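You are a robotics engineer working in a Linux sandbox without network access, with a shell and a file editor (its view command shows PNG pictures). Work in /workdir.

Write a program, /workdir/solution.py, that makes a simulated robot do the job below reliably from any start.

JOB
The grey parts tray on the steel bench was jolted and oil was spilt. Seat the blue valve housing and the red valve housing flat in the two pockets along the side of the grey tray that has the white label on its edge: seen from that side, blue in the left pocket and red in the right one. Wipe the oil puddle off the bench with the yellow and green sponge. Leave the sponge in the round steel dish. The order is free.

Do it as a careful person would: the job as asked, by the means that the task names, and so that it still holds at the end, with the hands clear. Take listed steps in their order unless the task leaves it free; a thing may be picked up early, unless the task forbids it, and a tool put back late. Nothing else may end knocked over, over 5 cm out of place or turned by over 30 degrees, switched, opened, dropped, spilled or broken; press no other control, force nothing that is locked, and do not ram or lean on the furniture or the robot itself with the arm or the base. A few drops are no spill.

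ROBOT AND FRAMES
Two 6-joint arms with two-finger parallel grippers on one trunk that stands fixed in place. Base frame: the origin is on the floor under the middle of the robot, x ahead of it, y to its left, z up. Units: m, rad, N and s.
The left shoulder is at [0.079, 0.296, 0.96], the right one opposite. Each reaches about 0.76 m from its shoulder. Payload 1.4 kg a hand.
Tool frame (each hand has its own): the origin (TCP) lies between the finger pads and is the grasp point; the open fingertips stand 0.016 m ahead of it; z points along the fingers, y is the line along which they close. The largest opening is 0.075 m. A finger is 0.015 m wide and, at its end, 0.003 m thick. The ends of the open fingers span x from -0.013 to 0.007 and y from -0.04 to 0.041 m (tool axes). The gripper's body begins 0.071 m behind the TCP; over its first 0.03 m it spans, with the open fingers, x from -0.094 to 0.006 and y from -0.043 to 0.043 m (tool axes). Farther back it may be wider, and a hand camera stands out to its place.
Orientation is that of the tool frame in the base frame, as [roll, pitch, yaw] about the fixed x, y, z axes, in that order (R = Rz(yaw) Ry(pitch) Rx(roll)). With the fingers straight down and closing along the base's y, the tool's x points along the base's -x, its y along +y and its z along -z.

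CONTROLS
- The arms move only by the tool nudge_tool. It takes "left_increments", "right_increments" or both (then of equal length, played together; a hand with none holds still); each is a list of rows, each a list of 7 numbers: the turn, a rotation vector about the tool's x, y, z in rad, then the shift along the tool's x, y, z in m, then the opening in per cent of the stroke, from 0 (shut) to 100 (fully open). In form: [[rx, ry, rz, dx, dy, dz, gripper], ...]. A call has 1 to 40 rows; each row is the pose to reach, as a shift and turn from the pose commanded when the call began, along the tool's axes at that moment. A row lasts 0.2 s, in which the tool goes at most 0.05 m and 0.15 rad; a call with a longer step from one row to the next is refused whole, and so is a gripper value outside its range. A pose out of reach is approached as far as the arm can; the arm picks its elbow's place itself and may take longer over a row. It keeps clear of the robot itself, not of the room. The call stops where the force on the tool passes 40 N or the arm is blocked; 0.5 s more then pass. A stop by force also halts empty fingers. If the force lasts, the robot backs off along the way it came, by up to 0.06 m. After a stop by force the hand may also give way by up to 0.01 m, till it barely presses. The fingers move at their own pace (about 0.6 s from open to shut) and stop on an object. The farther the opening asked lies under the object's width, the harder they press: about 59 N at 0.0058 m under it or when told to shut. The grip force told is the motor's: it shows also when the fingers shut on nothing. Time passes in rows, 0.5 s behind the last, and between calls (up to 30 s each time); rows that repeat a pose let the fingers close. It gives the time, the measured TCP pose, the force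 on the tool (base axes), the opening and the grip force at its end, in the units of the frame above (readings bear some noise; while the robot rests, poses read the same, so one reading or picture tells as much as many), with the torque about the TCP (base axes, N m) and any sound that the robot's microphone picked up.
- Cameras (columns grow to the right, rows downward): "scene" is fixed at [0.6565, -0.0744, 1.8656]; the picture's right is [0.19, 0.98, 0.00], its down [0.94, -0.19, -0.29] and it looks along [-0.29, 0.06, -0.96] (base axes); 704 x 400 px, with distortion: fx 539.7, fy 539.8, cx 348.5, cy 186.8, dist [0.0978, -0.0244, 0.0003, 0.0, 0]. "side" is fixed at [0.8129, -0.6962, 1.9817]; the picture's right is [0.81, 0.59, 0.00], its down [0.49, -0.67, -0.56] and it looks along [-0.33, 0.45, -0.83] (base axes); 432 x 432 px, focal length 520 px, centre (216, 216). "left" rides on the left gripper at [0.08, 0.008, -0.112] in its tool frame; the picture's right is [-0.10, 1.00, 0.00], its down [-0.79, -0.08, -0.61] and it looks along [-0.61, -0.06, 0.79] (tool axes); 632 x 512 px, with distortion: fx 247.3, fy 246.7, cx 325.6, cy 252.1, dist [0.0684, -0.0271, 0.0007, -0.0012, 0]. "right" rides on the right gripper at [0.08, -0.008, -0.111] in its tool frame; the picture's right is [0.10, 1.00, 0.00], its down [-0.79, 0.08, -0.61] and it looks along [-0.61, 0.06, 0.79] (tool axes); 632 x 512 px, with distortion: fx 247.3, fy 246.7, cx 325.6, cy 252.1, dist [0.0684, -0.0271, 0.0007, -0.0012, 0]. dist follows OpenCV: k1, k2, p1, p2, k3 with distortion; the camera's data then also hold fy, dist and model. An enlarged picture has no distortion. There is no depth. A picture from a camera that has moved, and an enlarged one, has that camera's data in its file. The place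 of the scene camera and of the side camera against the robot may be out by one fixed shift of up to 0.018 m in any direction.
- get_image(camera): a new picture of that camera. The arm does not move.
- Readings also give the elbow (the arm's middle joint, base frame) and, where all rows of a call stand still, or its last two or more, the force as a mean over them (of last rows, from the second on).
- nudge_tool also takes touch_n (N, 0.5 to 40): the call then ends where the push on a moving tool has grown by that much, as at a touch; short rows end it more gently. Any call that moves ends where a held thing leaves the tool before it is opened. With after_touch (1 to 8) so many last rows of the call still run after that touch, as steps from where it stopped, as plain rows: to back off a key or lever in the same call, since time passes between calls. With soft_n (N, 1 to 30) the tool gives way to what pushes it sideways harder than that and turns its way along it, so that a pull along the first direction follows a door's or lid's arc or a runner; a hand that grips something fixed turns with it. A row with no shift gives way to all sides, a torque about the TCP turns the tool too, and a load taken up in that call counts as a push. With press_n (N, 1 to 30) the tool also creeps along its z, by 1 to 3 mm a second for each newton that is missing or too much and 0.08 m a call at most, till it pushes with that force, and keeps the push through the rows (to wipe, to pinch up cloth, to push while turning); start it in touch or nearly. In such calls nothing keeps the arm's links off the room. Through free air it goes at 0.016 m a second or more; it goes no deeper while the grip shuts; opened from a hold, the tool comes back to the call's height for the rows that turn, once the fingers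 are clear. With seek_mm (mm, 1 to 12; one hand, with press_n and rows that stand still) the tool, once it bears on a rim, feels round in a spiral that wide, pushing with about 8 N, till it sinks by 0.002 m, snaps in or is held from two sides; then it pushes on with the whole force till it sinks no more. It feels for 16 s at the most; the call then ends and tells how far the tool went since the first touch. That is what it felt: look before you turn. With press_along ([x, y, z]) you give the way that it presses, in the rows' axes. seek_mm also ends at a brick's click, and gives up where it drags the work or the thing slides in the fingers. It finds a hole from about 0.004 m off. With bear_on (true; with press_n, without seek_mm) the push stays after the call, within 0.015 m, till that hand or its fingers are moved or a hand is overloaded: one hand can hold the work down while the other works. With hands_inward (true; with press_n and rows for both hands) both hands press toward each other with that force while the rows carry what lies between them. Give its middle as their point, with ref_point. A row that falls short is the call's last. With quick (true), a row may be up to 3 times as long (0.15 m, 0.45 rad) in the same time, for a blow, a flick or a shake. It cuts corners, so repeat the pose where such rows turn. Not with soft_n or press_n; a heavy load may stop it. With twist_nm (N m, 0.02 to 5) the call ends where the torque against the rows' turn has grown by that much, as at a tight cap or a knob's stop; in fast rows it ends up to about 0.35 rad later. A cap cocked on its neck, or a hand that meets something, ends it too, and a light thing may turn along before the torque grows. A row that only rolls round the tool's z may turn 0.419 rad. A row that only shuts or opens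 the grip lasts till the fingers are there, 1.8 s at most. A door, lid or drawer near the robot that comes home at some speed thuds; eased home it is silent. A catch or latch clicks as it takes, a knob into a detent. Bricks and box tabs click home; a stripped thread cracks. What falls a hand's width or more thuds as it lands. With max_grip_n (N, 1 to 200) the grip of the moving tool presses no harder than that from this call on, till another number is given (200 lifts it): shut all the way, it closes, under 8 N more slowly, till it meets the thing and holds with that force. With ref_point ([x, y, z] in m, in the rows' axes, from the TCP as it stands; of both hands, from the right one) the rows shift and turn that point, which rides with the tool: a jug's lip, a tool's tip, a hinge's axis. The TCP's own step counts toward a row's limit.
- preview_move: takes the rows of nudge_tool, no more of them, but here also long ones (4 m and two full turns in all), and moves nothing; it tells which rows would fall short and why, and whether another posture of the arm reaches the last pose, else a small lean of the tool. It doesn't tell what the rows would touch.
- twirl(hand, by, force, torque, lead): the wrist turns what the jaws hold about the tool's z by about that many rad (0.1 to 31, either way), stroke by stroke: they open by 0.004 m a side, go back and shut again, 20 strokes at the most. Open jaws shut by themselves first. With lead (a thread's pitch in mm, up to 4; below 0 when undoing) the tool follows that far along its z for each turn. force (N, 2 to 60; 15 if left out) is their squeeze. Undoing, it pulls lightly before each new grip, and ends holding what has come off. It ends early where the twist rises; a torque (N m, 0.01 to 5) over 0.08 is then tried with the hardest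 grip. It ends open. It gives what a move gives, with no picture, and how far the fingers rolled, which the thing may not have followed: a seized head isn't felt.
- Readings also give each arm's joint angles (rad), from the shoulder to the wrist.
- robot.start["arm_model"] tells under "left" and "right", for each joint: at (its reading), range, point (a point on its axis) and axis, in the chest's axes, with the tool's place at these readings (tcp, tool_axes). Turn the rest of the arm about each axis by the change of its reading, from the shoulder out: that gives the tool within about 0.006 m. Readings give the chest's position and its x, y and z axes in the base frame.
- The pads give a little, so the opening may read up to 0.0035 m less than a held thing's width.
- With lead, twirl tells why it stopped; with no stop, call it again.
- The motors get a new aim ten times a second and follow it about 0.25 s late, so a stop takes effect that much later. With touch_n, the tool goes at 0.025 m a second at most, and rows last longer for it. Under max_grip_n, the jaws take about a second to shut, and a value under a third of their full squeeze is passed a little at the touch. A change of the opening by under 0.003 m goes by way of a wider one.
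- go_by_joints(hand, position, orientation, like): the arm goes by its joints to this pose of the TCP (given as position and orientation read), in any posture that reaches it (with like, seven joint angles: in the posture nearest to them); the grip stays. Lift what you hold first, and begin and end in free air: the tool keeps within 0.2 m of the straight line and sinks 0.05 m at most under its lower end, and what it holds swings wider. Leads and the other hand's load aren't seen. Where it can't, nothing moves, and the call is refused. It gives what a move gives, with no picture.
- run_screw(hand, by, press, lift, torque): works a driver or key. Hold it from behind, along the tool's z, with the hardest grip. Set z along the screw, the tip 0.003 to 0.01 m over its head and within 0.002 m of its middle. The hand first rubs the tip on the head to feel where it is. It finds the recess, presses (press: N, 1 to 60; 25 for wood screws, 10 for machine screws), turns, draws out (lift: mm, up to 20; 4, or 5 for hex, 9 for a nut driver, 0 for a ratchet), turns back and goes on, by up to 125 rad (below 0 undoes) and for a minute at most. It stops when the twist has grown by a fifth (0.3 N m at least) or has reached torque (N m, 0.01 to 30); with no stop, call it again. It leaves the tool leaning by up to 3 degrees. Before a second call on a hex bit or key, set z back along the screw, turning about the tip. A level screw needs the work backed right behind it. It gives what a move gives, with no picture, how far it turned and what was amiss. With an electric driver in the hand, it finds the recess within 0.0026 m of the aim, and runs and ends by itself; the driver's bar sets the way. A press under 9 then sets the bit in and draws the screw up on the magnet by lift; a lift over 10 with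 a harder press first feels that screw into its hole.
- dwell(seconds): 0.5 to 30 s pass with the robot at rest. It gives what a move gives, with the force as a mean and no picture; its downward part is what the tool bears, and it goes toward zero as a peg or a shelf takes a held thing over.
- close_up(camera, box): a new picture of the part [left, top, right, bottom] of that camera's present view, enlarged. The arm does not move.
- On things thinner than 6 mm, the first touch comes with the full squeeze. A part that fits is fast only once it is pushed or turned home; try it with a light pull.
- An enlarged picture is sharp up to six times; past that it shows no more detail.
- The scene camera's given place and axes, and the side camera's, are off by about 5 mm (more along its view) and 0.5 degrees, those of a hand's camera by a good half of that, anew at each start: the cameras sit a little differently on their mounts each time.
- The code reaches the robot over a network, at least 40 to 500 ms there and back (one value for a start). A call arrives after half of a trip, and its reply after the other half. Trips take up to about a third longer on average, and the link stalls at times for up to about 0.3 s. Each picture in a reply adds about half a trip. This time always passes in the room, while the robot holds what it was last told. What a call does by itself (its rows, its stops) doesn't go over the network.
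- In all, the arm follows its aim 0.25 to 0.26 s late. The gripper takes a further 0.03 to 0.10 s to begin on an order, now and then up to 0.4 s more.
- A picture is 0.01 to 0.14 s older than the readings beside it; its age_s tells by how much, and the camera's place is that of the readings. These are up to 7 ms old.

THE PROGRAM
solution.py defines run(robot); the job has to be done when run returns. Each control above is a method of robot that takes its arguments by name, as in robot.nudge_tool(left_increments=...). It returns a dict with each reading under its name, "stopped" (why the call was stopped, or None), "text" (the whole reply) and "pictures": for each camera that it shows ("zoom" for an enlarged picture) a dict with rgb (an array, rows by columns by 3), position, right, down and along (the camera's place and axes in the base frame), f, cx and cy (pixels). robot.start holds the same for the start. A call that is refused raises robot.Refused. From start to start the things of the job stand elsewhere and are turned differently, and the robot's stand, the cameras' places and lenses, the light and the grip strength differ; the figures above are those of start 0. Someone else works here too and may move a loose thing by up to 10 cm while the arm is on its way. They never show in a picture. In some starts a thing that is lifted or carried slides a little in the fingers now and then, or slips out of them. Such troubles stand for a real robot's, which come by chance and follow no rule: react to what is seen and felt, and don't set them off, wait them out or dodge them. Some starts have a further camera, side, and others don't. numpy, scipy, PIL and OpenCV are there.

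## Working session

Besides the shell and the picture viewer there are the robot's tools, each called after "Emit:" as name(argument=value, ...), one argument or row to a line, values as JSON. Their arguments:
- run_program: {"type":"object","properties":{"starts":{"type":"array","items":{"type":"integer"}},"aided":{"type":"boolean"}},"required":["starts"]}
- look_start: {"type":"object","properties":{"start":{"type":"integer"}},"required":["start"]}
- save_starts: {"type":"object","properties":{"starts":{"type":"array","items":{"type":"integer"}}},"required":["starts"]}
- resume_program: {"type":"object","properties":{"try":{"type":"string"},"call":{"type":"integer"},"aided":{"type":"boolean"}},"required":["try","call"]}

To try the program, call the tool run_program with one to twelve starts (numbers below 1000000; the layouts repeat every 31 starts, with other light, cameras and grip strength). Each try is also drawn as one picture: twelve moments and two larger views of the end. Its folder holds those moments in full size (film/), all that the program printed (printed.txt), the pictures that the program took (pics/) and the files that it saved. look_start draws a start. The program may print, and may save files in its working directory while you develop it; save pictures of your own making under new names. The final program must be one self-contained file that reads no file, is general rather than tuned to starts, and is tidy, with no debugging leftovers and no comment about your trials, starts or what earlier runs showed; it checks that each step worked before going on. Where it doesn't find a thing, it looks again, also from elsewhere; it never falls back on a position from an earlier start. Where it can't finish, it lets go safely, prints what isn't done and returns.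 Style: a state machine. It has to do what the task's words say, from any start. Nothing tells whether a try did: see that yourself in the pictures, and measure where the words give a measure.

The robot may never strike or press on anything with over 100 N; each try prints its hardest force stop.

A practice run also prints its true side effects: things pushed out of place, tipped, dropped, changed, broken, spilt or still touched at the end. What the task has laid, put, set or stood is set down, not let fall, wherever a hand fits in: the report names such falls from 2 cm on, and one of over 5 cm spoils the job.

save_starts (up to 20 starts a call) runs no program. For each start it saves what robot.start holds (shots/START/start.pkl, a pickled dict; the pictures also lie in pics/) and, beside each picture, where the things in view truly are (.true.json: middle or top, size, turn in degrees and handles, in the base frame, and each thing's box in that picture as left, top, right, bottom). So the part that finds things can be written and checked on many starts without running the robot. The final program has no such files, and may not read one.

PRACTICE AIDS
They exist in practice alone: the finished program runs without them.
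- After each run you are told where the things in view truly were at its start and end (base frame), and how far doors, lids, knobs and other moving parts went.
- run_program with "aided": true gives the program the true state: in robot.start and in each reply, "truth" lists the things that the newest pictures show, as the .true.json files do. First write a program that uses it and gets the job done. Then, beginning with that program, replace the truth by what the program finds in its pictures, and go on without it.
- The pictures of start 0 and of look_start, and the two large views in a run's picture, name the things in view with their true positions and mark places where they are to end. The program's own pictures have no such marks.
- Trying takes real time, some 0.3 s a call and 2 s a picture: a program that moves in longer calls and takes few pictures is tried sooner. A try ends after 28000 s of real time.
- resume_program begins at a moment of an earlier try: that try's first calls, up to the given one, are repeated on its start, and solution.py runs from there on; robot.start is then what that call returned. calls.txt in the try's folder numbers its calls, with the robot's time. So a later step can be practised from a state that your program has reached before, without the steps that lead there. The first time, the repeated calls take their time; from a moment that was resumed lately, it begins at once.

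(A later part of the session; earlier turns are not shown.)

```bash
            slack = np.clip(self.slack + step / 0.0007, -1, 1)
            aim = self.aim + step + self.FRICTION_BAND * (slack - self.slack)
            goal = self.arm.forward(aim)[0]
            pieces = int(max(distance(last, goal) / 0.045, angle_between(last, goal) / 0.135)) + 1
            rows += [self.row(inv(origin) @ self.arm.forward(part)[0]) for part in np.linspace(self.aim, aim, pieces + 1)[1:]]
            angles, last, self.aim, self.slack = angles + step, goal, aim, slack
        self.send(rows, **options)

    def move(self, goal, stride=0.03, within=None, **options):
        """Go straight to the goal, and go on correcting till the hand is within that distance."""
        goal = self.as_read(goal)
        for _ in range(4):
            while len(path := tool_path(self.reading, goal, stride)[1:]) > self.ROWS_A_CALL:
                before = self.reading
                self.follow(path[:self.ROWS_A_CALL], **options)
                if distance(before, self.reading) < 0.005 and angle_between(before, self.reading) < 0.1:
                    raise Setback(f'the {self.side} arm does not get on')
            self.follow(path, **options)
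            if within is None or distance(self.reading, goal) < within:
                break

    def set_opening(self, opening, **options):
        self.wanted_opening = opening
        self.send([self.row(np.eye(4))], **options)

    def grip(self, shape, in_hand, opening, force):
        self.load, self.in_hand = shape, in_hand
        self.set_opening(opening, max_grip_n=force)

    def release(self, opening):
        self.load = None
        self.set_opening(opening)
E
cat > src/c_map.py <<'E'


# ---------------------------------------------------------------- the map of the bench

@dataclass
class Block:
    """An upright obstacle with rounded corners that reaches down to the bench."""
    pose: np.ndarray
    size: tuple
    radius: float = 0.0

    def gaps(self, points):
        """The distance of each point from the block, negative inside it."""
        local = apply(inv(self.pose), points)
        past = abs(local[:, :2]) - np.array(self.size[:2]) / 2 + self.radius
        beside = norm(np.maximum(past, 0), axis=1) + np.minimum(past.max(axis=1), 0) - self.radius
        above = local[:, 2] - self.size[2]
        return np.where((beside > 0) & (above > 0), np.hypot(beside, above), np.maximum(beside, above))


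def clearance(blocks, points):
    return min([points[:, 2].min() - BENCH] + [block.gaps(points).min() for block in blocks])


class Map:
    """Where the things of the job, the oil and the other things within the hands' range are."""

    def __init__(self):
        self.things, self.others, self.oil = {}, [], None

    def __getitem__(self, shape):
        return self.things[shape]

    def place(self, shape, pose):
        """Note a thing's pose; what lies in it goes along."""
        for other in [other for other in self.things if self.base_of(other) is shape]:
            self.things[other] = pose @ inv(self[shape]) @ self[other]
        self.things[shape] = pose

    def base_at(self, shape, pose):
        """The tray or the dish, if the shape at this pose would lie on it."""
        for base in (TRAY, DISH):
            if shape not in (TRAY, DISH) and base in self.things:
                if Block(self[base], (*base.size[:2], 1), base.radius).gaps(apply(pose, shape.corners())).min() < -0.003:
                    return base
        return None

    def base_of(self, shape):
        return self.base_at(shape, self[shape])

    def pocket(self, housing):
        """The pose of the housing when it is seated."""
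        return self[TRAY] @ level(-POCKET_X, POCKET_Y if housing is BLUE else -POCKET_Y, POCKET_FLOOR, np.pi / 2)

    def blocks(self, *but):
        blocks = [Block(pose, shape.size, shape.radius) for shape, pose in self.things.items() if shape not in but]
        if TRAY in self.things:
            blocks.append(Block(self[TRAY] @ frame((POCKET_X, 0, 0)), (0.034, 0.16, 0.03)))
        return blocks + self.others

    def hide_things(self, picture, *but):
        for shape, pose in self.things.items():
            if shape not in but:
                picture.hide(apply(pose, shape.corners(0.002)))

    def note_others(self, picture):
        """Outline the green tray with its parts and the tall teal code reader."""
        self.others = []
        for tint, seen_at, height, least_area in ((green, 0.016, 0.045, 0.004), (teal, 0.155, 0.17, 0.001)):
            view, seen, places = picture.top_view(WORK_AREA[0], WORK_AREA[1] + (0.1, 0), BENCH + seen_at, 0.003)
            for patch in patches(seen & (tint(*view.transpose(2, 0, 1)) > 0.4), places, least_area):
                middle, size, degrees = cv2.minAreaRect(patch[:, :2].astype(np.float32))
                self.others.append(Block(level(*middle, BENCH, np.radians(degrees)), (*size, height)))
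E
cat > src/d_job.py <<'E'


# ---------------------------------------------------------------- seeing

FROM_AFAR = np.array([0.003, 0.003, 0.1, 0.02, 0.02, 0.02])
FROM_HAND = np.array([0.06, 0.06, 0.1, 0.01, 0.01, 0.01])
ANY_LEAN = np.array([0.2, 0.2, 0.1, 0.01, 0.01, 0.01])


def turned_guesses(pose, yaws):
    return [pose @ level(0, 0, 0, yaw) for yaw in yaws]


def best_near(picture, shape, guesses, reach, spread):
    """The best good fit within reach of the guesses, or None."""
    middle = guesses[0][:2, 3]
    step = 0.002 if reach > 0.03 or shape in (TRAY, DISH) else 0.001
    fits = match(picture, shape, guesses, middle - reach, middle + reach, spread, step)
    return next((fit for fit in fits if fit.good), None)


def near_yaws(shape):
    return [0.0] if shape is DISH else np.radians([-8, -4, 0, 4, 8])


class Eyes:
    """Keeps the map and the hands' poses up to date from pictures."""

    def __init__(self, robot, bench):
        self.bench = bench
        self.fixed = [Camera(robot, name) for name in ('scene', 'side') if name in robot.start['pictures']]

    def resting(self, picture, shape, pose):
        """A pose seen from afar, slid along the line of sight to the height at which the thing rests."""
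        height = BENCH + {None: 0, TRAY: POCKET_FLOOR, DISH: DISH_FLOOR}[self.bench.base_at(shape, pose)]
        return level(*picture.onto_plane(apply(pose, shape.top), height + shape.size[2])[:2], height, yaw_of(pose))

    def spot(self, camera, picture, shape, low, high):
        """Find the shape in a picture from afar and confirm it in a close-up."""
        guesses = turned_guesses(level(*(low + high) / 2, BENCH, 0), shape.yaws)
        for candidate in match(picture, shape, guesses, low, high, FROM_AFAR):
            if candidate.support > 0.4:
                close = camera.picture(apply(candidate.pose, shape.corners(0.04)))
                fit = best_near(close, shape, turned_guesses(candidate.pose, near_yaws(shape)), 0.01, FROM_AFAR)
                if fit:
                    return self.resting(close, shape, fit.pose)
        return None

    def still_there(self, picture, shape):
        """The thing's pose if it lies about where the map has it."""
        if shape in self.bench.things:
            fit = best_near(picture, shape, turned_guesses(self.bench[shape], near_yaws(shape)), 0.02, FROM_AFAR)
            if fit and fit.support > 0.7:
                return self.resting(picture, shape, fit.pose)
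        return None

    def views(self, overview):
        """Camera, picture and area: the overview first, then close-ups, then the other camera."""
        yield self.fixed[0], overview, *WORK_AREA
        for camera in self.fixed:
            for left, right in ((0.1, 0.56), (-0.25, 0.25), (-0.62, -0.1)):
                low, high = np.array([WORK_AREA[0, 0], left]), np.array([WORK_AREA[1, 0], right])
                yield camera, camera.picture(lattice(*zip(low, high), [BENCH])), low, high

    def survey(self):
        """Map the bench with the fixed cameras; returns the things that they do not show."""
        overview = self.fixed[0].picture()
        missing = []
        for shape in (TRAY, DISH, SPONGE, BLUE, RED):
            pose = self.still_there(overview, shape)
            views = self.views(overview)
            while pose is None and (view := next(views, None)):
                pose = self.spot(view[0], view[1], shape, *view[2:])
            if pose is None:
                missing.append(shape)
                self.bench.things.pop(shape, None)
            else:
                self.bench.things[shape] = pose
        self.bench.hide_things(overview)
        self.bench.note_others(overview)
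        if self.bench.oil is None:
            self.bench.oil = self.find_oil(overview)
        return missing

    def find_oil(self, overview):
        for camera, picture, low, high in self.views(overview):
            self.bench.hide_things(picture)
            puddle = find_puddle(picture, low, high)
            if puddle is not None:
                return np.concatenate(self.oil_near(camera, puddle) or [puddle])
        return None

    def oil_near(self, camera, puddle):
        """The patches of oil that a close-up shows at and beside the puddle's place."""
        low, high = puddle[:, :2].min(axis=0) - (0.015, 0.06), puddle[:, :2].max(axis=0) + (0.04, 0.08)
        picture = camera.picture(lattice(*zip(low, high), [BENCH]))
        self.bench.hide_things(picture)
        return oil_patches(picture, low, high, 2e-5)

    def register(self, hand, shape, seen):
        """Learn the hand's error from a thing that stands flat on the bench.

        A misfit too large to be the hand's means that the thing has been moved.
        """
        known = self.bench[shape]
        flat = perturbed(seen, np.r_[np.cross(seen[:3, 2], UP), 0, 0, 0], hand.pose[:3, 3])
        turn = wrapped(yaw_of(flat) - yaw_of(known), np.pi)
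        if sideways(flat, known) < hand.doubt and abs(turn) < 0.14:
            pose = level(*known[:2, 3], BENCH, yaw_of(flat) - turn)
        else:
            pose = level(*flat[:2, 3], BENCH, yaw_of(flat))
        correction = pose @ inv(seen)
        self.bench.place(shape, pose)
        hand.correct(correction)
        return correction

    def find_in(self, picture, shape, reach, spread):
        known = self.bench[shape]
        fit = best_near(picture, shape, turned_guesses(known, near_yaws(shape)), min(reach, 0.04), spread)
        if reach > 0.04 and not (fit and fit.support > 0.75):
            upright = level(*known[:3, 3], 0)
            fit = best_near(picture, shape, turned_guesses(upright, shape.yaws), reach, spread) or fit
        return fit

    def sight(self, hand, shape, wide=False):
        """Look at a thing with the hand's camera; returns the picture.

        A close look that fails is followed by a wide one, which also finds a thing that was moved.
        """
        base = self.bench.base_of(shape)
        near = apply(hand.pose, lattice((-0.045, 0.06), (-0.06, 0.06), [0.02]))
        picture = hand.picture(None if wide else near)
        reach = 0.13 if wide else 0.015
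        if hand.load is not None:
            self.sight_load(hand, picture)
        unmasked = picture.hidden.copy()
        for thing in filter(None, (base, shape)):
            picture.hidden = unmasked.copy()
            self.bench.hide_things(picture, thing, *([TRAY, DISH, SPONGE, BLUE, RED] if thing not in (TRAY, DISH) else [TRAY, DISH]))
            on_bench = thing is base or base is None
            fit = self.find_in(picture, thing, reach, FROM_HAND if on_bench else ANY_LEAN)
            if fit is None and wide:
                raise Setback(f'the {self.side_of(hand)} camera does not show the {thing.name}')
            if fit is None:
                return self.sight(hand, shape, True)
            if on_bench and tilt_of(fit.pose) < 0.17:
                picture.pose = self.register(hand, thing, fit.pose) @ picture.pose
            else:
                self.bench.place(thing, fit.pose)
        return picture

    def side_of(self, hand):
        return hand.side

    def sight_load(self, hand, picture):
        """Measure how the load sits in the fingers, then mask it."""
        shape = hand.load
        if shape is SPONGE:
            held = picture.share(green, apply(hand.load_pose, shape.inside * (1, 0.5, 1))) > 0.3
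        else:
            swings = [hand.pose @ frame(axes=rotation((0, swing, 0))) @ hand.in_hand for swing in np.radians([0, -12, 12, -24, 24])]
            fit = refine(picture, shape, swings[0], swings[0], ANY_LEAN, hand.pose[:3, 3], 0.004)
            if fit.support < 0.8:
                fit = max(filter(None, (fit, best_near(picture, shape, swings, 0.025, ANY_LEAN))), key=lambda fit: fit.score)
            held = fit.good
            if held:
                hand.in_hand = inv(hand.pose) @ fit.pose
        if not held:
            raise Setback(f'the {shape.name} does not sit in the fingers as it should')
        picture.hide(apply(hand.load_pose, shape.corners(0.006 if shape is SPONGE else 0)))


# ---------------------------------------------------------------- planning

@dataclass
class Grasp:
    """The tool's pose in the thing's frame, and the openings before and at the grip."""
    tool: np.ndarray
    opening: float
    width: float
    cost: float


TIP_HEIGHT = 0.0105
SPONGE_WAIST = 0.032


def grasps(shape):
    """The ways to grip the thing from above, with leans that extend the arm's reach."""
    if shape is SPONGE:
        ways = [(turn, SPONGE_WAIST, FULL_OPENING, 0) for turn in (0, 2)]
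    else:
        length, width = shape.size[:2]
        ways = [(turn, width, width + room, cost) for turn in (0, 2) for room, cost in ((0.026, 0), (0.014, 6))]
        ways += [(turn, length, FULL_OPENING, 22) for turn in (1, 3)]
    for (turn, width, opening, cost), pitch, roll in product(ways, range(-36, 37, 4), range(-12, 13, 4)):
        tool = tool_pose((0, 0, 0), turn * np.pi / 2, np.radians([roll, pitch, 0]))
        tips = np.r_[finger_points(width, -1), finger_points(width, 1)].reshape(-1, 3)
        pad = apply(tool, (-0.002, 0, 0.008))
        tool[:3, 3] = -pad[0], -pad[1], TIP_HEIGHT - apply(tool, tips)[:, 2].min()
        yield Grasp(tool, opening, width, cost + 0.5 * abs(pitch) + 0.01 * pitch ** 2 + 2.5 * abs(roll))


def reach_cost(hand, pose):
    margin = min(hand.margin(pose), hand.margin(raised(pose, 0.02)))
    return np.inf if margin < 0 else 100 * max(0, 0.15 - margin)


def best_turn(hand, in_hand, poses):
    """Of several poses for a load, the one that the hand reaches best, with its cost."""
    costs = [reach_cost(hand, pose @ inv(in_hand)) + k * 0.5 for k, pose in enumerate(poses)]
    return poses[np.argmin(costs)], min(costs)


def plan_grasp(hand, shape, pose, blocks, destinations):
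    """The cheapest grasp that is in reach and clear, and can put the thing at a destination."""
    best, least = None, np.inf
    for grasp in sorted(grasps(shape), key=lambda grasp: grasp.cost):
        if grasp.cost >= least:
            break
        tool = pose @ grasp.tool
        points = apply(tool, hand_points(grasp.opening))
        gap = clearance(blocks, points)
        cost = grasp.cost + 4000 * max(0, 0.009 - gap) + 2 * angle_between(tool, hand.pose)
        if gap > 0.002 and cost < least:
            cost += reach_cost(hand, tool)
            if cost < least:
                cost += best_turn(hand, inv(grasp.tool), destinations)[1]
            if cost < least:
                best, least = grasp, cost
    return best, least


def travel(hand, bench, goal, within=0.005):
    """Go to the goal no higher than is needed to clear everything on the way."""
    points, margin = hand_points(max(hand.opening, hand.wanted_opening)), 0.03
    if hand.load is not None:
        length, width, _ = hand.load.size
        underside = lattice(np.linspace(-0.5, 0.5, 5) * length, np.linspace(-0.5, 0.5, 3) * width, [0])
        points, margin = np.r_[points, apply(hand.in_hand, underside)], 0.014
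    start, blocks = hand.pose, bench.blocks()
    for height in min(start[2, 3], goal[2, 3]) + np.arange(0, 0.25, 0.005):
        first, second = (raised(pose, max(0, height - pose[2, 3])) for pose in (start, goal))
        if clearance(blocks, np.concatenate([apply(pose, points) for pose in tool_path(first, second, 0.015)])) > margin:
            break
    stride = 0.03 if hand.load is None else 0.02
    if distance(start, first) > 0.003:
        hand.move(first, 0.015, 0.005)
    if distance(second, goal) > 0.003:
        hand.move(second, stride, 0.008)
        stride = 0.012
    hand.move(goal, stride, within)


# ---------------------------------------------------------------- the job

class State(Enum):
    SURVEY = auto()
    SEARCH = auto()
    READ_LABEL = auto()
    CHOOSE = auto()
    PICK = auto()
    SEAT = auto()
    WIPE = auto()
    STOW = auto()
    PUT_DOWN = auto()
    RECOVER = auto()
    FINISH = auto()
    DONE = auto()


class Job:
    """The state machine: each state is a method that returns the next state."""
    MOST_TRIES = 6
    MOST_SETBACKS = 16
    HOVER = 0.06

    def __init__(self, robot):
        self.bench = Map()
        self.eyes = Eyes(robot, self.bench)
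        self.left, self.right = Hand(robot, 'left'), Hand(robot, 'right')
        self.hand, self.thing = self.left, None
        self.missing, self.seated, self.tries = [], set(), Counter()
        self.label_read, self.wiped = False, False

    def run(self):
        state, setbacks = State.SURVEY, 0
        while state is not State.DONE:
            try:
                state = getattr(self, state.name.lower())()
            except Setback as setback:
                print(f'{state.name}: {setback}')
                setbacks += 1
                if state is State.FINISH or setbacks > self.MOST_SETBACKS + 3:
                    break
                state = State.RECOVER
        self.report()

    def report(self):
        left = self.undone()
        print('Not done: ' + '; '.join(left.values()) if left else 'The job is done.')

    def undone(self):
        left = {housing: f'the {housing.name} is not seated' for housing in (BLUE, RED) if housing not in self.seated}
        if not self.wiped:
            left[SPONGE] = 'the oil is not wiped up' + ('' if self.stowed() else ' and the sponge is not in the dish')
        elif not self.stowed():
            left[SPONGE] = 'the sponge is not in the dish'
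        return left

    def stowed(self):
        things = self.bench.things
        return SPONGE in things and DISH in things and sideways(things[SPONGE], things[DISH]) < 0.022

    def is_seated(self, housing):
        pose, pocket = self.bench[housing], self.bench.pocket(housing)
        return sideways(pose, pocket) < 0.0055 and abs(pose[2, 3] - pocket[2, 3]) < 0.004 and tilt_of(pose) < 0.09

    def park(self):
        for hand in (self.left, self.right):
            if distance(hand.pose, hand.parking) > 0.06:
                travel(hand, self.bench, hand.parking, None)

    def destinations(self, shape):
        if shape is SPONGE:
            return turned_guesses(raised(self.bench[DISH], DISH_FLOOR), np.radians([0, 180, 30, 210, -30, 150]))
        return turned_guesses(self.bench.pocket(shape), (0, np.pi))

    def steer(self, hand, shape, goal, within):
        """Bring the hand to goal(), which may depend on the map, as its camera sees the shape."""
        for _ in range(5):
            if sideways(hand.pose, goal()) > 0.02:
                travel(hand, self.bench, goal())
            else:
                hand.move(goal(), 0.008, within / 2)
            self.eyes.sight(hand, shape)
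            if distance(hand.pose, goal()) < within and angle_between(hand.pose, goal()) < 0.04:
                return
        raise Setback(f'the {hand.side} hand does not come to its place over the {shape.name}')

    def survey(self):
        self.park()
        self.missing = self.eyes.survey()
        things = self.bench.things
        self.seated = {housing for housing in self.seated
                       if housing in things and TRAY in things and sideways(things[housing], self.bench.pocket(housing)) < 0.012}
        if self.missing or self.bench.oil is None:
            return State.SEARCH
        return State.CHOOSE

    def search(self):
        print('missing', [shape.name for shape in self.missing], self.bench.oil is None)
        return State.FINISH

    def read_label(self):
        hand = self.left
        for back in (0.10, 0.13):
            travel(hand, self.bench, self.bench[TRAY] @ tool_pose((-back, 0, 0.09), 0, (0, -0.35, 0)))
            self.eyes.sight(hand, TRAY, wide=True)
            wall = lattice([-TRAY.size[0] / 2], (-0.095, 0.095), (-0.02, 0.04))
            if shows_label(hand.picture(apply(self.bench[TRAY], wall)), self.bench[TRAY]):
                self.label_read = True
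                self.right.shift_error[:2] = hand.shift_error[:2]
                return State.CHOOSE
        raise Setback('no white label shows on the near side of the grey tray')

    def choose(self):
        open_tasks = [shape for shape in self.undone() if self.tries[shape] < self.MOST_TRIES]
        if not open_tasks:
            return State.FINISH
        if not self.label_read:
            return State.READ_LABEL
        costs = {}
        for shape in open_tasks:
            hand = self.right if shape is SPONGE else self.left
            cost = plan_grasp(hand, shape, self.bench[shape], self.bench.blocks(shape), self.destinations(shape))[1]
            costs[shape] = min(cost, 500) + 30 * (shape is SPONGE) + 20 * self.tries[shape]
        self.thing = min(costs, key=costs.get)
        self.hand = self.right if self.thing is SPONGE else self.left
        self.tries[self.thing] += 1
        return State.PICK

    def pick(self):
        hand, shape, bench = self.hand, self.thing, self.bench
        for look in range(5):
            grasp = plan_grasp(hand, shape, bench[shape], bench.blocks(shape), self.destinations(shape))[0]
            if grasp is None:
                raise Setback(f'the {hand.side} hand finds no grip on the {shape.name}')
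            hover = raised(bench[shape] @ grasp.tool, self.HOVER)
            if look and sideways(hand.pose, hover) < 0.03 and angle_between(hand.pose, hover) < 0.5:
                break
            hand.wanted_opening = FULL_OPENING
            travel(hand, bench, hover)
            self.eyes.sight(hand, shape, wide=True)
        hand.wanted_opening = grasp.opening
        planned_at = bench[shape]

        def at(height):
            pose = bench[shape]
            if sideways(pose, planned_at) > 0.01 or abs(wrapped(yaw_of(pose) - yaw_of(planned_at), np.pi)) > 0.2:
                raise Setback(f'the {shape.name} has been moved')
            if angle_between(pose, planned_at) > np.pi / 2:
                pose = pose @ level(0, 0, 0, np.pi)
            return raised(pose @ grasp.tool, height)

        above = shape.size[2] - TIP_HEIGHT + 0.012
        hand.move(at(above), 0.015)
        self.steer(hand, shape, lambda: at(above), 0.003)
        self.steer(hand, shape, lambda: at(0), 0.003)
        in_hand = inv(hand.pose) @ bench[shape]
        in_hand[1, 3] = 0
        self.picked_at = bench.things.pop(shape)
        hand.grip(shape, in_hand, *((SPONGE_WAIST, 15) if shape is SPONGE else (0, 200)))
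        if abs(hand.opening - grasp.width) > (0.016 if shape is SPONGE else 0.004):
            raise Setback(f'the fingers have not shut squarely on the {shape.name}')
        hand.move(raised(hand.pose, 0.018), 0.006, 0.004)
        self.eyes.sight_load(hand, hand.picture(apply(hand.load_pose, shape.corners(0.025))))
        if shape is not SPONGE:
            return State.SEAT
        return State.STOW if self.wiped else State.WIPE

    def seat(self):
        hand, shape, bench = self.hand, self.thing, self.bench
        seat = best_turn(hand, hand.in_hand, self.destinations(shape))[0]
        in_tray = inv(bench[TRAY]) @ seat

        def at(height):
            return hand.holding(raised(bench[TRAY] @ in_tray, height))

        travel(hand, bench, at(0.025))
        self.eyes.sight(hand, TRAY, wide=True)
        for _ in range(3):
            self.steer(hand, TRAY, lambda: at(0.013), 0.0015)
            tips = apply(at(0), hand_points(hand.opening))[:, 2].min() - BENCH
            hand.move(at(max(0, TRAY.size[2] + 0.001 - tips)), 0.003)
            self.eyes.sight(hand, TRAY)
            if apply(hand.load_pose, shape.corners())[::2, 2].max() < BENCH + TRAY.size[2] - 0.003:
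                break
        else:
            raise Setback(f'the {shape.name} does not go into its pocket')
        bench.things[shape] = hand.load_pose
        hand.release(min(hand.opening + 0.014, FULL_OPENING))
        hand.move(raised(hand.pose, 0.03), 0.008, 0.006)
        self.eyes.sight(hand, shape)
        if not self.is_seated(shape):
            raise Setback(f'the {shape.name} does not lie flat in its pocket')
        self.seated.add(shape)
        return State.SURVEY

    def wipe(self):
        hand, bench = self.hand, self.bench
        oil = bench.oil
        for _ in range(4):
            self.wipe_over(oil)
            travel(hand, bench, hand.holding(raised(best_turn(hand, hand.in_hand, self.destinations(SPONGE))[0], 0.045)))
            remains = self.eyes.oil_near(self.eyes.fixed[0], bench.oil)
            print('oil', len(bench.oil), [len(patch) for patch in remains])
            if sum(map(len, remains)) < 0.01 * len(bench.oil):
                self.wiped = True
                break
            oil = np.concatenate(remains)
        return State.STOW

    def wipe_over(self, oil):
        hand, bench = self.hand, self.bench
        middle = level(*oil[:, :2].mean(axis=0), BENCH, 0)
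        tool_yaw = wrapped(yaw_of(hand.in_hand), 2 * np.pi)
        lane = best_turn(hand, hand.in_hand, turned_guesses(middle, np.radians([0, 180, 15, 195, -15, 165, 30, 210, -30, 150])))[0]
        way = np.sign(lane[1, 1])
        spots = apply(inv(lane), oil) * (1, way, 1)
        low, high = spots.min(axis=0), spots.max(axis=0)
        across = (low[0] + high[0]) / 2
        spare = max(0, (high[0] - low[0] - 0.05) / 2)
        for x in ([across - spare, across + spare] if spare > 0.003 else [across]):
            stops = [lane @ frame((x, way * y, 0)) for y in np.arange(low[1] - 0.005, high[1] + 0.035, 0.005)]
            rim = outline(*SPONGE.size[:2], SPONGE.radius, (0, 0, 0.012), 0.01)[0]
            stops = [stop for stop in stops if clearance(bench.blocks(), apply(stop, rim)) > 0.011]
            if len(stops) < 2:
                raise Setback('there is no room to wipe')
            travel(hand, bench, hand.holding(raised(stops[0], 0.015)))
            hand.move(hand.holding(stops[0]), 0.005)
            down = [float(value) for value in -UP @ hand.pose[:3, :3]]
            hand.move(hand.holding(stops[-1]), 0.01, press_n=4, press_along=down)
            hand.move(raised(hand.pose, 0.025), 0.01)

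    def stow(self):
        hand, bench = self.hand, self.bench
        in_dish = inv(bench[DISH]) @ best_turn(hand, hand.in_hand, self.destinations(SPONGE))[0]

        def at(height):
            return hand.holding(raised(bench[DISH] @ in_dish, height))

        if sideways(hand.pose, at(0.045)) > 0.01:
            travel(hand, bench, at(0.045))
        self.eyes.sight(hand, DISH, wide=True)
        self.steer(hand, DISH, lambda: at(0.04), 0.004)
        hand.move(at(0.006), 0.008, 0.003)
        hand.move(at(0), 0.004)
        bench.things[SPONGE] = hand.load_pose
        hand.release(FULL_OPENING)
        hand.move(raised(hand.pose, 0.06), 0.012, 0.01)
        return State.SURVEY

    def put_down(self):
        hand, bench = self.hand, self.bench
        shape = hand.load
        place = level(*self.picked_at[:2, 3], BENCH, yaw_of(self.picked_at))
        if distance(hand.load_pose, place) > 0.03:
            travel(hand, bench, hand.holding(raised(place, 0.015)))
        hand.move(hand.holding(place), 0.005)
        bench.things[shape] = place
        hand.release(min(shape.size[1] + 0.02, FULL_OPENING) if hand.opening < 0.05 else FULL_OPENING)
        hand.move(raised(hand.pose, 0.05), 0.012)
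        return State.SURVEY

    def recover(self):
        hand = self.hand
        if hand.load is not None:
            return State.PUT_DOWN
        hand.move(raised(hand.pose, 0.05), 0.012)
        return State.SURVEY

    def finish(self):
        self.park()
        return State.DONE


def run(robot):
    Job(robot).run()
E
cat > dev/hooks.py <<'E'


# ======== dev hooks
import time as _time, traceback as _tb, builtins as _bi, pickle as _pk
np.set_printoptions(precision=4, suppress=True, linewidth=220)
_LOG = open('log.txt', 'w'); _N = [0]; _T = [0.0]; _CALLS = [0]
def _log(*a):
    _bi.print(f'[{_CALLS[0]:3d} {_T[0]:6.1f}]', *a, file=_LOG, flush=True)
def print(*a):
    _bi.print(*a); _log('PRINT', *a)
def _ps(p):
    return f'({p[0,3]*1000:.1f},{p[1,3]*1000:.1f},{p[2,3]*1000:.1f}) yaw{np.degrees(yaw_of(p)):.1f} tilt{min(np.degrees(tilt_of(p)),180-np.degrees(tilt_of(p))):.1f}'
def _draw(p, shape, pose, tag):
    im = np.clip(p.rgb, 0, 255).astype(np.uint8).copy(); im[p.hidden > 0] = im[p.hidden > 0] * 0.6 + np.array([0, 0, 50])
    if pose is not None:
        for u in p.pixels(shape.visible_edges(pose, p.eye)[0]):
            cv2.circle(im, tuple(np.round(u * 16).astype(int).tolist()), 14, (255, 0, 255), -1, cv2.LINE_AA, 4)
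    _N[0] += 1
    cv2.imwrite(f'f{_CALLS[0]:03d}_{_N[0]:02d}_{tag}.jpg', im[..., ::-1])
def _wrap(owner, name):
    def deco(f):
        old = getattr(owner, name) if not isinstance(owner, dict) else owner[name]
        def new(*a, **k): return f(old, *a, **k)
        if isinstance(owner, dict): owner[name] = new
        else: setattr(owner, name, new)
    return deco
_LASTFITS = []
@_wrap(globals(), 'match')
def _(old, *a, **k):
    r = old(*a, **k); _LASTFITS[:] = r; return r
@_wrap(globals(), 'best_near')
def _(old, picture, shape, guesses, reach, spread):
    f = old(picture, shape, guesses, reach, spread); g = f or (_LASTFITS[0] if _LASTFITS else None)
    _log('   fit', shape.name, reach, 'OK ' if f else 'BAD', g and f's{g.support:.2f} c{g.colour:.2f} v{g.seen:.2f} {_ps(g.pose)}')
    if spread is not FROM_AFAR or f is None:
        _draw(picture, shape, g and g.pose, shape.name.split()[0] + ('' if f else '_BAD'))
    return f
@_wrap(Eyes, 'sight_load')
def _(old, self, hand, picture):
    before = hand.in_hand; hid = picture.hidden.copy()
    try: old(self, hand, picture)
    finally:
        d = hand.in_hand @ inv(before); after = picture.hidden; picture.hidden = hid
        g = refine(picture, hand.load, hand.load_pose, hand.load_pose, ANY_LEAN, hand.pose[:3, 3], 0.001)
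        _log('   load', f's{g.support:.2f} c{g.colour:.2f}', _ps(hand.load_pose), 'inhand', (hand.in_hand[:3, 3] * 1000).round(1), 'dturn', np.degrees(rotation_vector(d[:3, :3])).round(1))
        if abs(d[:3, 3]).max() > 0.0015 or hand.load is SPONGE or g.support < 0.7: _draw(picture, hand.load, hand.load_pose, 'load')
        picture.hidden = after
@_wrap(Hand, 'correct')
def _(old, self, c):
    old(self, c); _log('   err', self.side, (self.shift_error * 1000).round(1), np.degrees(rotation_vector(self.turn_error)).round(1))
@_wrap(Hand, 'follow')
def _(old, self, poses, **o):
    try: old(self, poses, **o)
    finally:
        g = poses[-1]; _log(' move', self.side, len(poses), _ps(self.pose), 'miss', ((self.reading - g)[:3, 3] * 1000).round(1), round(np.degrees(angle_between(self.reading, g)), 1), 'F', self._r[self.side + '_force'], 'open', self.opening, self._r[self.side + '_grasp_force'], o or '', self._r.get('stopped') or '')
@_wrap(Hand, 'set_opening')
def _(old, self, *a, **o):
    try: old(self, *a, **o)
    finally: _log(' grip', a, self.opening, self._r[self.side + '_grasp_force'], _ps(self.pose), self._r.get('stopped') or '')
@_wrap(Hand, 'read')
def _(old, self, reply):
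    self._r = reply; _T[0] = reply['clock']; old(self, reply)
@_wrap(globals(), 'plan_grasp')
def _(old, hand, shape, pose, *a):
    t = _time.process_time(); g, c = old(hand, shape, pose, *a)
    _log('   plan', hand.side, shape.name, _ps(pose), g and f'tool {_ps(pose @ g.tool)} open {g.opening:.3f} w {g.width} base {g.cost:.1f}', round(c, 1), f'{_time.process_time()-t:.1f}s'); return g, c
@_wrap(Eyes, 'survey')
def _(old, self):
    r = old(self)
    for s, p in self.bench.things.items(): _log('   map', s.name, _ps(p))
    _log('   others', [(b.pose[:2, 3].round(3).tolist(), np.round(b.size, 3).tolist()) for b in self.bench.others])
    if self.bench.oil is not None: _log('   oil', len(self.bench.oil), self.bench.oil.min(0)[:2], self.bench.oil.max(0)[:2])
    return r
for _s in State:
    if hasattr(Job, _s.name.lower()):
        @_wrap(Job, _s.name.lower())
        def _(old, self, _s=_s):
            _log('STATE', _s.name, self.thing and self.thing.name); return old(self)
class _Counting:
    def __init__(s, r): s._r = r
    def __getattr__(s, n):
        v = getattr(s._r, n)
        if n in ('start', 'Refused'): return v
        def call(**k):
            _CALLS[0] += 1
            r = v(**k)
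            if 'truth' in r:
                _log('   truth', [(t['name'][:6], t.get('centre'), t.get('yaw'), t.get('tilt')) for t in r['truth'] if 'centre' in t and t['centre'][0] < 0.7])
            return r
        return call
_run = run
def run(robot):
    t = _time.process_time()
    try: _run(_Counting(robot))
    except Exception: print(_tb.format_exc()[-1500:])
    print('calls', _CALLS[0], 'clock', _T[0], 'cpu', round(_time.process_time() - t))
E
cat > dev/build.sh <<'E'
#!/bin/bash
cd /workdir; cat src/a_vision.py src/b_arms.py src/c_map.py src/d_job.py > dev/core.py
if [ "$1" = clean ]; then cp dev/core.py solution.py; else cat dev/core.py dev/hooks.py > solution.py; fi
python3 -m py_compile solution.py && wc -l solution.py
E
chmod +x dev/build.sh; dev/build.sh
cat > dev/t_plan.py <<'E'
import sys,time,pickle; sys.path[:0]=['/workdir/dev','/workdir/src']
from core import *
from sheet import load; from truth import truth; from kin import sponge_yaw
class R: pass
def world(s):
    T=truth(s); H=sorted([t for t in T if t['name']=='valve housing' and t['centre'][2]<0.815],key=lambda t:t['centre'][0])
    pk=[t for t in T if 'first pocket' in t['name']][0]['top']; sp=[t for t in T if t['name']=='sponge'][0]; di=[t for t in T if t['name']=='screw dish'][0]['top']
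    r=R(); r.start=load(s); j=Job(r); b=j.bench
    b.things={TRAY:level(pk[0]+.036,pk[1]-.047,.8,0),DISH:level(*di[:2],.8,0),SPONGE:level(*sp['centre'][:2],.8,sponge_yaw(sp)),BLUE:level(*H[0]['centre'][:2],.8,np.radians(H[0]['yaw'])),RED:level(*H[1]['centre'][:2],.8,np.radians(H[1]['yaw']))}
    b.others=[Block(level(pk[0]+.238,pk[1]-.227,.8,0),(.15,.195,.045)),Block(level(pk[0]+.25,pk[1]-.526,.8,0),(.09,.09,.17))]
    return j
if __name__=='__main__':
  for s in range(31):
    j=world(s); o=[]; t=time.time()
    for sh in(BLUE,RED,SPONGE):
        h=j.right if sh is SPONGE else j.left
        g,c=plan_grasp(h,sh,j.bench[sh],j.bench.blocks(sh),j.destinations(sh))
        o.append(f'{sh.name[:4]} '+('NONE' if g is None else f'c{c:5.1f} base{g.cost:5.1f} lean{180-np.degrees(tilt_of(g.tool)):3.0f} roll{np.degrees(np.arcsin(g.tool[2,1])):3.0f} o{g.opening*1000:.0f}'))
    print(s,' | '.join(o),round(time.time()-t,1),(j.left.mount_error[:3,3]*1000).round(1),flush=True)
E
python3 dev/t_plan.py
```

```text
1408 solution.py
0 blue c  2.9 base  0.0 lean  0 roll  0 o54 | red  c  2.6 base  0.0 lean  0 roll  0 o54 | spon c 27.9 base 26.2 lean 32 roll  0 o75 1.8 [-0.3 -0.5  1.8]
1 blue c  0.7 base  0.0 lean  0 roll  0 o54 | red  c  5.4 base  4.6 lean  8 roll  0 o54 | spon c 24.9 base 17.4 lean 13 roll  4 o75 1.5 [-2.1 -0.5  1.9]
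2 blue c  1.7 base  0.0 lean  0 roll  0 o54 | red  c  4.5 base  2.2 lean  4 roll  0 o54 | spon c  8.0 base  4.6 lean  8 roll  0 o75 0.6 [-2.4 -1.8 -0.3]
3 blue c  0.1 base  0.0 lean  0 roll  0 o54 | red  c  2.4 base  0.0 lean  0 roll  0 o54 | spon c  4.2 base  2.2 lean  4 roll  0 o75 0.4 [ 0.1 -3.3 -1.6]
4 blue c  1.6 base  0.0 lean  0 roll  0 o54 | red  c  5.8 base  4.6 lean  8 roll  0 o54 | spon c  9.2 base  7.4 lean 12 roll  0 o75 0.6 [ 1.4  1.3 -2.2]
5 blue c  1.3 base  0.0 lean  0 roll  0 o54 | red  c 18.7 base 17.8 lean 24 roll  0 o54 | spon c  3.8 base  2.2 lean  4 roll  0 o75 1.5 [0.1 0.  0.5]
6 blue c  2.5 base  0.0 lean  0 roll  0 o54 | red  c  5.8 base  4.6 lean  8 roll  0 o54 | spon c 14.0 base 10.6 lean 16 roll  0 o75 0.7 [ 1.7 -3.  -0.3]
7 blue c  2.3 base  0.0 lean  0 roll  0 o54 | red  c  4.9 base  4.6 lean  8 roll  0 o54 | spon c  2.1 base  0.0 lean  0 roll  0 o75 0.5 [ 4.1  0.5 -3.4]
8 blue c  6.2 base  6.0 lean  0 roll  0 o42 | red  c 14.7 base 14.0 lean 20 roll  0 o54 | spon c  5.4 base  0.0 lean  0 roll  0 o75 1.2 [-0.5 -0.2  2.9]
9 blue c  0.7 base  0.0 lean  0 roll  0 o54 | red  c  4.0 base  2.2 lean  4 roll  0 o54 | spon c 28.9 base 26.2 lean 32 roll  0 o75 2.3 [-1.6  2.6 -1.6]
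10 blue c  6.5 base  6.0 lean  0 roll  0 o42 | red  c  4.9 base  4.6 lean  8 roll  0 o54 | spon c  0.6 base  0.0 lean  0 roll  0 o75 0.5 [ 4.3 -1.6 -4.2]
11 blue c  2.1 base  0.0 lean  0 roll  0 o54 | red  c  6.1 base  4.6 lean  8 roll  0 o54 | spon c  4.4 base  0.0 lean  0 roll  0 o75 0.5 [-0.4 -5.4  2.7]
12 blue c  0.3 base  0.0 lean  0 roll  0 o54 | red  c  8.0 base  7.4 lean 12 roll  0 o54 | spon NONE 3.2 [-0.6 -2.5  1.6]
13 blue c  1.0 base  0.0 lean  0 roll  0 o54 | red  c  8.6 base  7.4 lean 12 roll  0 o54 | spon c 13.1 base 10.6 lean 16 roll  0 o75 1.0 [-2.6 -0.9  0.8]
14 blue c  1.5 base  0.0 lean  0 roll  0 o54 | red  c  5.6 base  4.6 lean  8 roll  0 o54 | spon c 35.1 base 20.6 lean 16 roll  4 o75 2.6 [ 1.  -0.6  0.2]
15 blue c  1.5 base  0.0 lean  0 roll  0 o54 | red  c 29.1 base 20.0 lean  8 roll  8 o54 | spon c  1.3 base  0.0 lean  0 roll  0 o75 1.6 [ 0.5 -3.4  3. ]
16 blue c  0.7 base  0.0 lean  0 roll  0 o54 | red  c  3.0 base  0.0 lean  0 roll  0 o54 | spon c 15.2 base 14.0 lean 20 roll  0 o75 0.8 [ 3.2 -0.2 -3.5]
17 blue c  3.1 base  0.0 lean  0 roll  0 o54 | red  c  9.1 base  0.0 lean  0 roll  0 o54 | spon c  3.4 base  0.0 lean  0 roll  0 o75 0.4 [-1.6  4.5 -0.6]
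18 blue c  0.7 base  0.0 lean  0 roll  0 o54 | red  c  8.6 base  7.4 lean 12 roll  0 o54 | spon c 19.2 base 17.8 lean 24 roll  0 o75 1.3 [ 0.1 -1.  -4.7]
19 blue c  2.5 base  0.0 lean  0 roll  0 o54 | red  c 19.3 base 17.8 lean 24 roll  0 o54 | spon c  5.9 base  4.6 lean  8 roll  0 o75 1.3 [-1.7  2.   2.8]
20 blue c  1.3 base  0.0 lean  0 roll  0 o54 | red  c  7.9 base  7.4 lean 12 roll  0 o54 | spon c  7.0 base  4.6 lean  8 roll  0 o75 0.6 [-1.  -0.2 -2.8]
21 blue c  2.7 base  0.0 lean  0 roll  0 o54 | red  c  9.3 base  7.4 lean 12 roll  0 o54 | spon c 12.6 base 10.6 lean 16 roll  0 o75 0.8 [-3.5  0.2  0.5]
22 blue c  2.1 base  0.0 lean  0 roll  0 o54 | red  c  2.6 base  0.0 lean  0 roll  0 o54 | spon c 15.9 base 10.0 lean  4 roll -4 o75 0.8 [ 1.1  1.8 -1.2]
23 blue c  0.7 base  0.0 lean  0 roll  0 o54 | red  c  9.6 base  7.4 lean 12 roll  0 o54 | spon c  7.5 base  4.6 lean  8 roll  0 o75 0.6 [1.3 2.  0.6]
24 blue c  3.0 base  0.0 lean  0 roll  0 o54 | red  c  3.0 base  2.2 lean  4 roll  0 o54 | spon c 12.8 base 10.0 lean  4 roll  4 o75 0.6 [-0.6  0.5  1.7]
25 blue c  0.5 base  0.0 lean  0 roll  0 o54 | red  c  8.6 base  4.6 lean  8 roll  0 o54 | spon c 11.7 base 10.6 lean 16 roll  0 o75 0.7 [ 1.5 -1.1 -3.9]
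26 blue c  1.9 base  0.0 lean  0 roll  0 o54 | red  c  9.6 base  7.4 lean 12 roll  0 o54 | spon c 25.2 base 21.8 lean 28 roll  0 o75 1.6 [ 3.6  1.1 -2.1]
27 blue c  2.0 base  0.0 lean  0 roll  0 o54 | red  c  4.5 base  2.2 lean  4 roll  0 o54 | spon c  2.9 base  0.0 lean  0 roll  0 o75 0.4 [-2.4  4.2 -1.3]
28 blue c  0.2 base  0.0 lean  0 roll  0 o54 | red  c 24.8 base 24.2 lean  4 roll  0 o75 | spon c 13.7 base 10.0 lean  4 roll  4 o75 0.7 [-0.3  0.8  1.4]
29 blue c  2.8 base  0.0 lean  0 roll  0 o54 | red  c 25.2 base 20.0 lean  8 roll  8 o54 | spon c  2.2 base  0.0 lean  0 roll  0 o75 1.7 [-1.7 -0.1  0.7]
30 blue c  0.1 base  0.0 lean  0 roll  0 o54 | red  c 45.0 base 43.8 lean 28 roll  0 o75 | spon c 89.5 base 61.0 lean 38 roll-11 o75 10.7 [-3.9 -3.7  1.6]
```

Emit:
run_program(
  starts=[3,7],
)

```text
start 3: the program ran to its end; ended at 490 s after 349 calls; force stops 0; side effects: none; picture: runs/008_start3/film.png
truly, at the start (base frame, m): valve housing middle [0.405, 0.153, 0.811], turned -2.0 degrees; grey tray first pocket top [0.424, 0.377, 0.808], turned -90.0 degrees; valve housing middle [0.504, 0.136, 0.811], turned -69.0 degrees; grey tray second pocket top [0.424, 0.283, 0.808], turned -90.0 degrees; sponge middle [0.363, 0.069, 0.816]; screw dish top [0.405, -0.389, 0.814], turned 100.0 degrees; part tray middle [0.46, 0.33, 0.808], turned -90.0 degrees; valve housing middle [0.496, 0.283, 0.819], turned -90.0 degrees; valve housing middle [0.496, 0.377, 0.819], turned -90.0 degrees; steel parts dish middle [0.405, -0.389, 0.821], turned 100.0 degrees; part tray middle [0.662, 0.15, 0.808], turned -92.0 degrees; dust plug middle [0.698, 0.209, 0.835], turned -92.0 degrees; code reader middle [0.674, -0.149, 0.883], turned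 -160.0 degrees; valve housing middle [0.7, 0.196, 0.819], turned -92.0 degrees; dust plug middle [0.695, 0.115, 0.835], turned -92.0 degrees
truly, at the end (base frame, m): valve housing middle [0.425, 0.376, 0.819], turned 90.0 degrees; grey tray first pocket top [0.424, 0.377, 0.808], turned -90.0 degrees; valve housing middle [0.509, 0.143, 0.811], turned -73.0 degrees; grey tray second pocket top [0.424, 0.283, 0.808], turned -90.0 degrees; sponge middle [0.408, -0.388, 0.83]; screw dish top [0.405, -0.389, 0.814], turned 100.0 degrees; steel parts dish middle [0.405, -0.389, 0.821], turned 100.0 degrees; part tray middle [0.46, 0.33, 0.808], turned -90.0 degrees; valve housing middle [0.496, 0.377, 0.819], turned -90.0 degrees; valve housing middle [0.496, 0.283, 0.819], turned -90.0 degrees
truly, parts that move: cell lamp switch turns from 0 (shut) to 90 (open) degrees: 90 at the start, 90 to 90 on the way, 90 at the end; start button slides from 0 (shut) to 4 (open) mm: -0 at the start, -0 to -0 on the way, -0 at the end; reset button slides from 0 (shut) to 4 (open) mm: -0 at the start, -0 to -0 on the way, -0 at the end; tools drawer slides from 0 (shut) to 400 (open) mm: 0 at the start, 0 to 0 on the way, 0 at the end; spares drawer slides from 0 (shut) to 400 (open) mm: 0 at the start, 0 to 0 on the way, 0 at the end
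SEAT: the left camera does not show the grey tray
SEAT: the left camera does not show the grey tray
SEAT: the left camera does not show the grey tray
oil 1225 []
SEAT: the left camera does not show the grey tray
SEAT: the left camera does not show the grey tray
SEAT: the left camera does not show the grey tray
SEAT: the red housing is not in the fingers
Not done: the red housing is not seated
calls 349 clock 487.9 cpu 31

start 7: the program ran to its end; ended at 255 s after 196 calls; force stops 0; side effects: none; picture: runs/008_start7/film.png
truly, at the start (base frame, m): valve housing middle [0.434, 0.1, 0.811], turned 66.0 degrees; grey tray first pocket top [0.424, 0.327, 0.808], turned -90.0 degrees; valve housing middle [0.535, 0.114, 0.811], turned 177.0 degrees; grey tray second pocket top [0.424, 0.233, 0.808], turned -90.0 degrees; sponge middle [0.353, -0.011, 0.816]; screw dish top [0.432, -0.313, 0.814], turned 71.0 degrees; valve housing middle [0.496, 0.233, 0.819], turned -90.0 degrees; part tray middle [0.46, 0.28, 0.808], turned -90.0 degrees; valve housing middle [0.496, 0.327, 0.819], turned -90.0 degrees; steel parts dish middle [0.432, -0.313, 0.821], turned 71.0 degrees; part tray middle [0.662, 0.1, 0.808], turned -92.0 degrees; dust plug middle [0.698, 0.159, 0.835], turned -92.0 degrees; dust plug middle [0.695, 0.065, 0.835], turned -92.0 degrees; valve housing middle [0.7, 0.146, 0.819], turned -92.0 degrees; valve housing middle [0.696, 0.052, 0.819], turned -92.0 degrees; code reader middle [0.674, -0.199, 0.883], turned -160.0 degrees
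truly, at the end (base frame, m): valve housing middle [0.396, 0.352, 0.819], turned -107.0 degrees; grey tray first pocket top [0.398, 0.351, 0.808], turned -107.0 degrees; valve housing middle [0.533, 0.114, 0.811], turned 179.0 degrees; grey tray second pocket top [0.37, 0.261, 0.808], turned -107.0 degrees; sponge middle [0.433, -0.313, 0.83]; screw dish top [0.432, -0.313, 0.814], turned 71.0 degrees; steel parts dish middle [0.432, -0.313, 0.821], turned 71.0 degrees; part tray middle [0.418, 0.296, 0.808], turned -107.0 degrees; valve housing middle [0.467, 0.33, 0.819], turned -107.0 degrees; valve housing middle [0.44, 0.24, 0.819], turned -107.0 degrees; cell lamp switch middle [0.645, 0.482, 0.867], turned to 90.0 degrees (shut 0.0, open 90.0); reset button middle [0.645, 0.578, 0.862], slid to -0.0 (shut 0.0, open 0.004); tools drawer middle [0.483, -0.399, 0.647], slid to 0.0 (shut 0.0, open 0.4)
truly, parts that move: cell lamp switch turns from 0 (shut) to 90 (open) degrees: 90 at the start, 90 to 90 on the way, 90 at the end; start button slides from 0 (shut) to 4 (open) mm: -0 at the start, -0 to -0 on the way, -0 at the end; tools drawer slides from 0 (shut) to 400 (open) mm: 0 at the start, 0 to 0 on the way, 0 at the end; reset button slides from 0 (shut) to 4 (open) mm: -0 at the start, -0 to -0 on the way, -0 at the end; shuttle switch turns from 0 (shut) to 90 (open) degrees: 0 at the start, 0 to 0 on the way, 0 at the end; spares drawer slides from 0 (shut) to 400 (open) mm: 0 at the start, 0 to 0 on the way, 0 at the end
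PICK: the red housing is not in the fingers
PICK: the left hand was stopped: stopped in row 5 (left hand): the arm was blocked (hand on something outside); the commanded pose is now the measured one
oil 1518 []
SEAT: the left camera does not show the grey tray
PICK: the left hand was stopped: stopped in row 6 (left hand): the arm was blocked (hand on something outside); the commanded pose is now the measured one
PICK: the left hand was stopped: stopped in row 6 (left hand): the arm was blocked (hand on something outside); the commanded pose is now the measured one
PICK: the left hand was stopped: stopped in row 12 (left hand): the arm was blocked (hand on something outside); the commanded pose is now the measured one
Not done: the red housing is not seated
calls 196 clock 254.7 cpu 21
```

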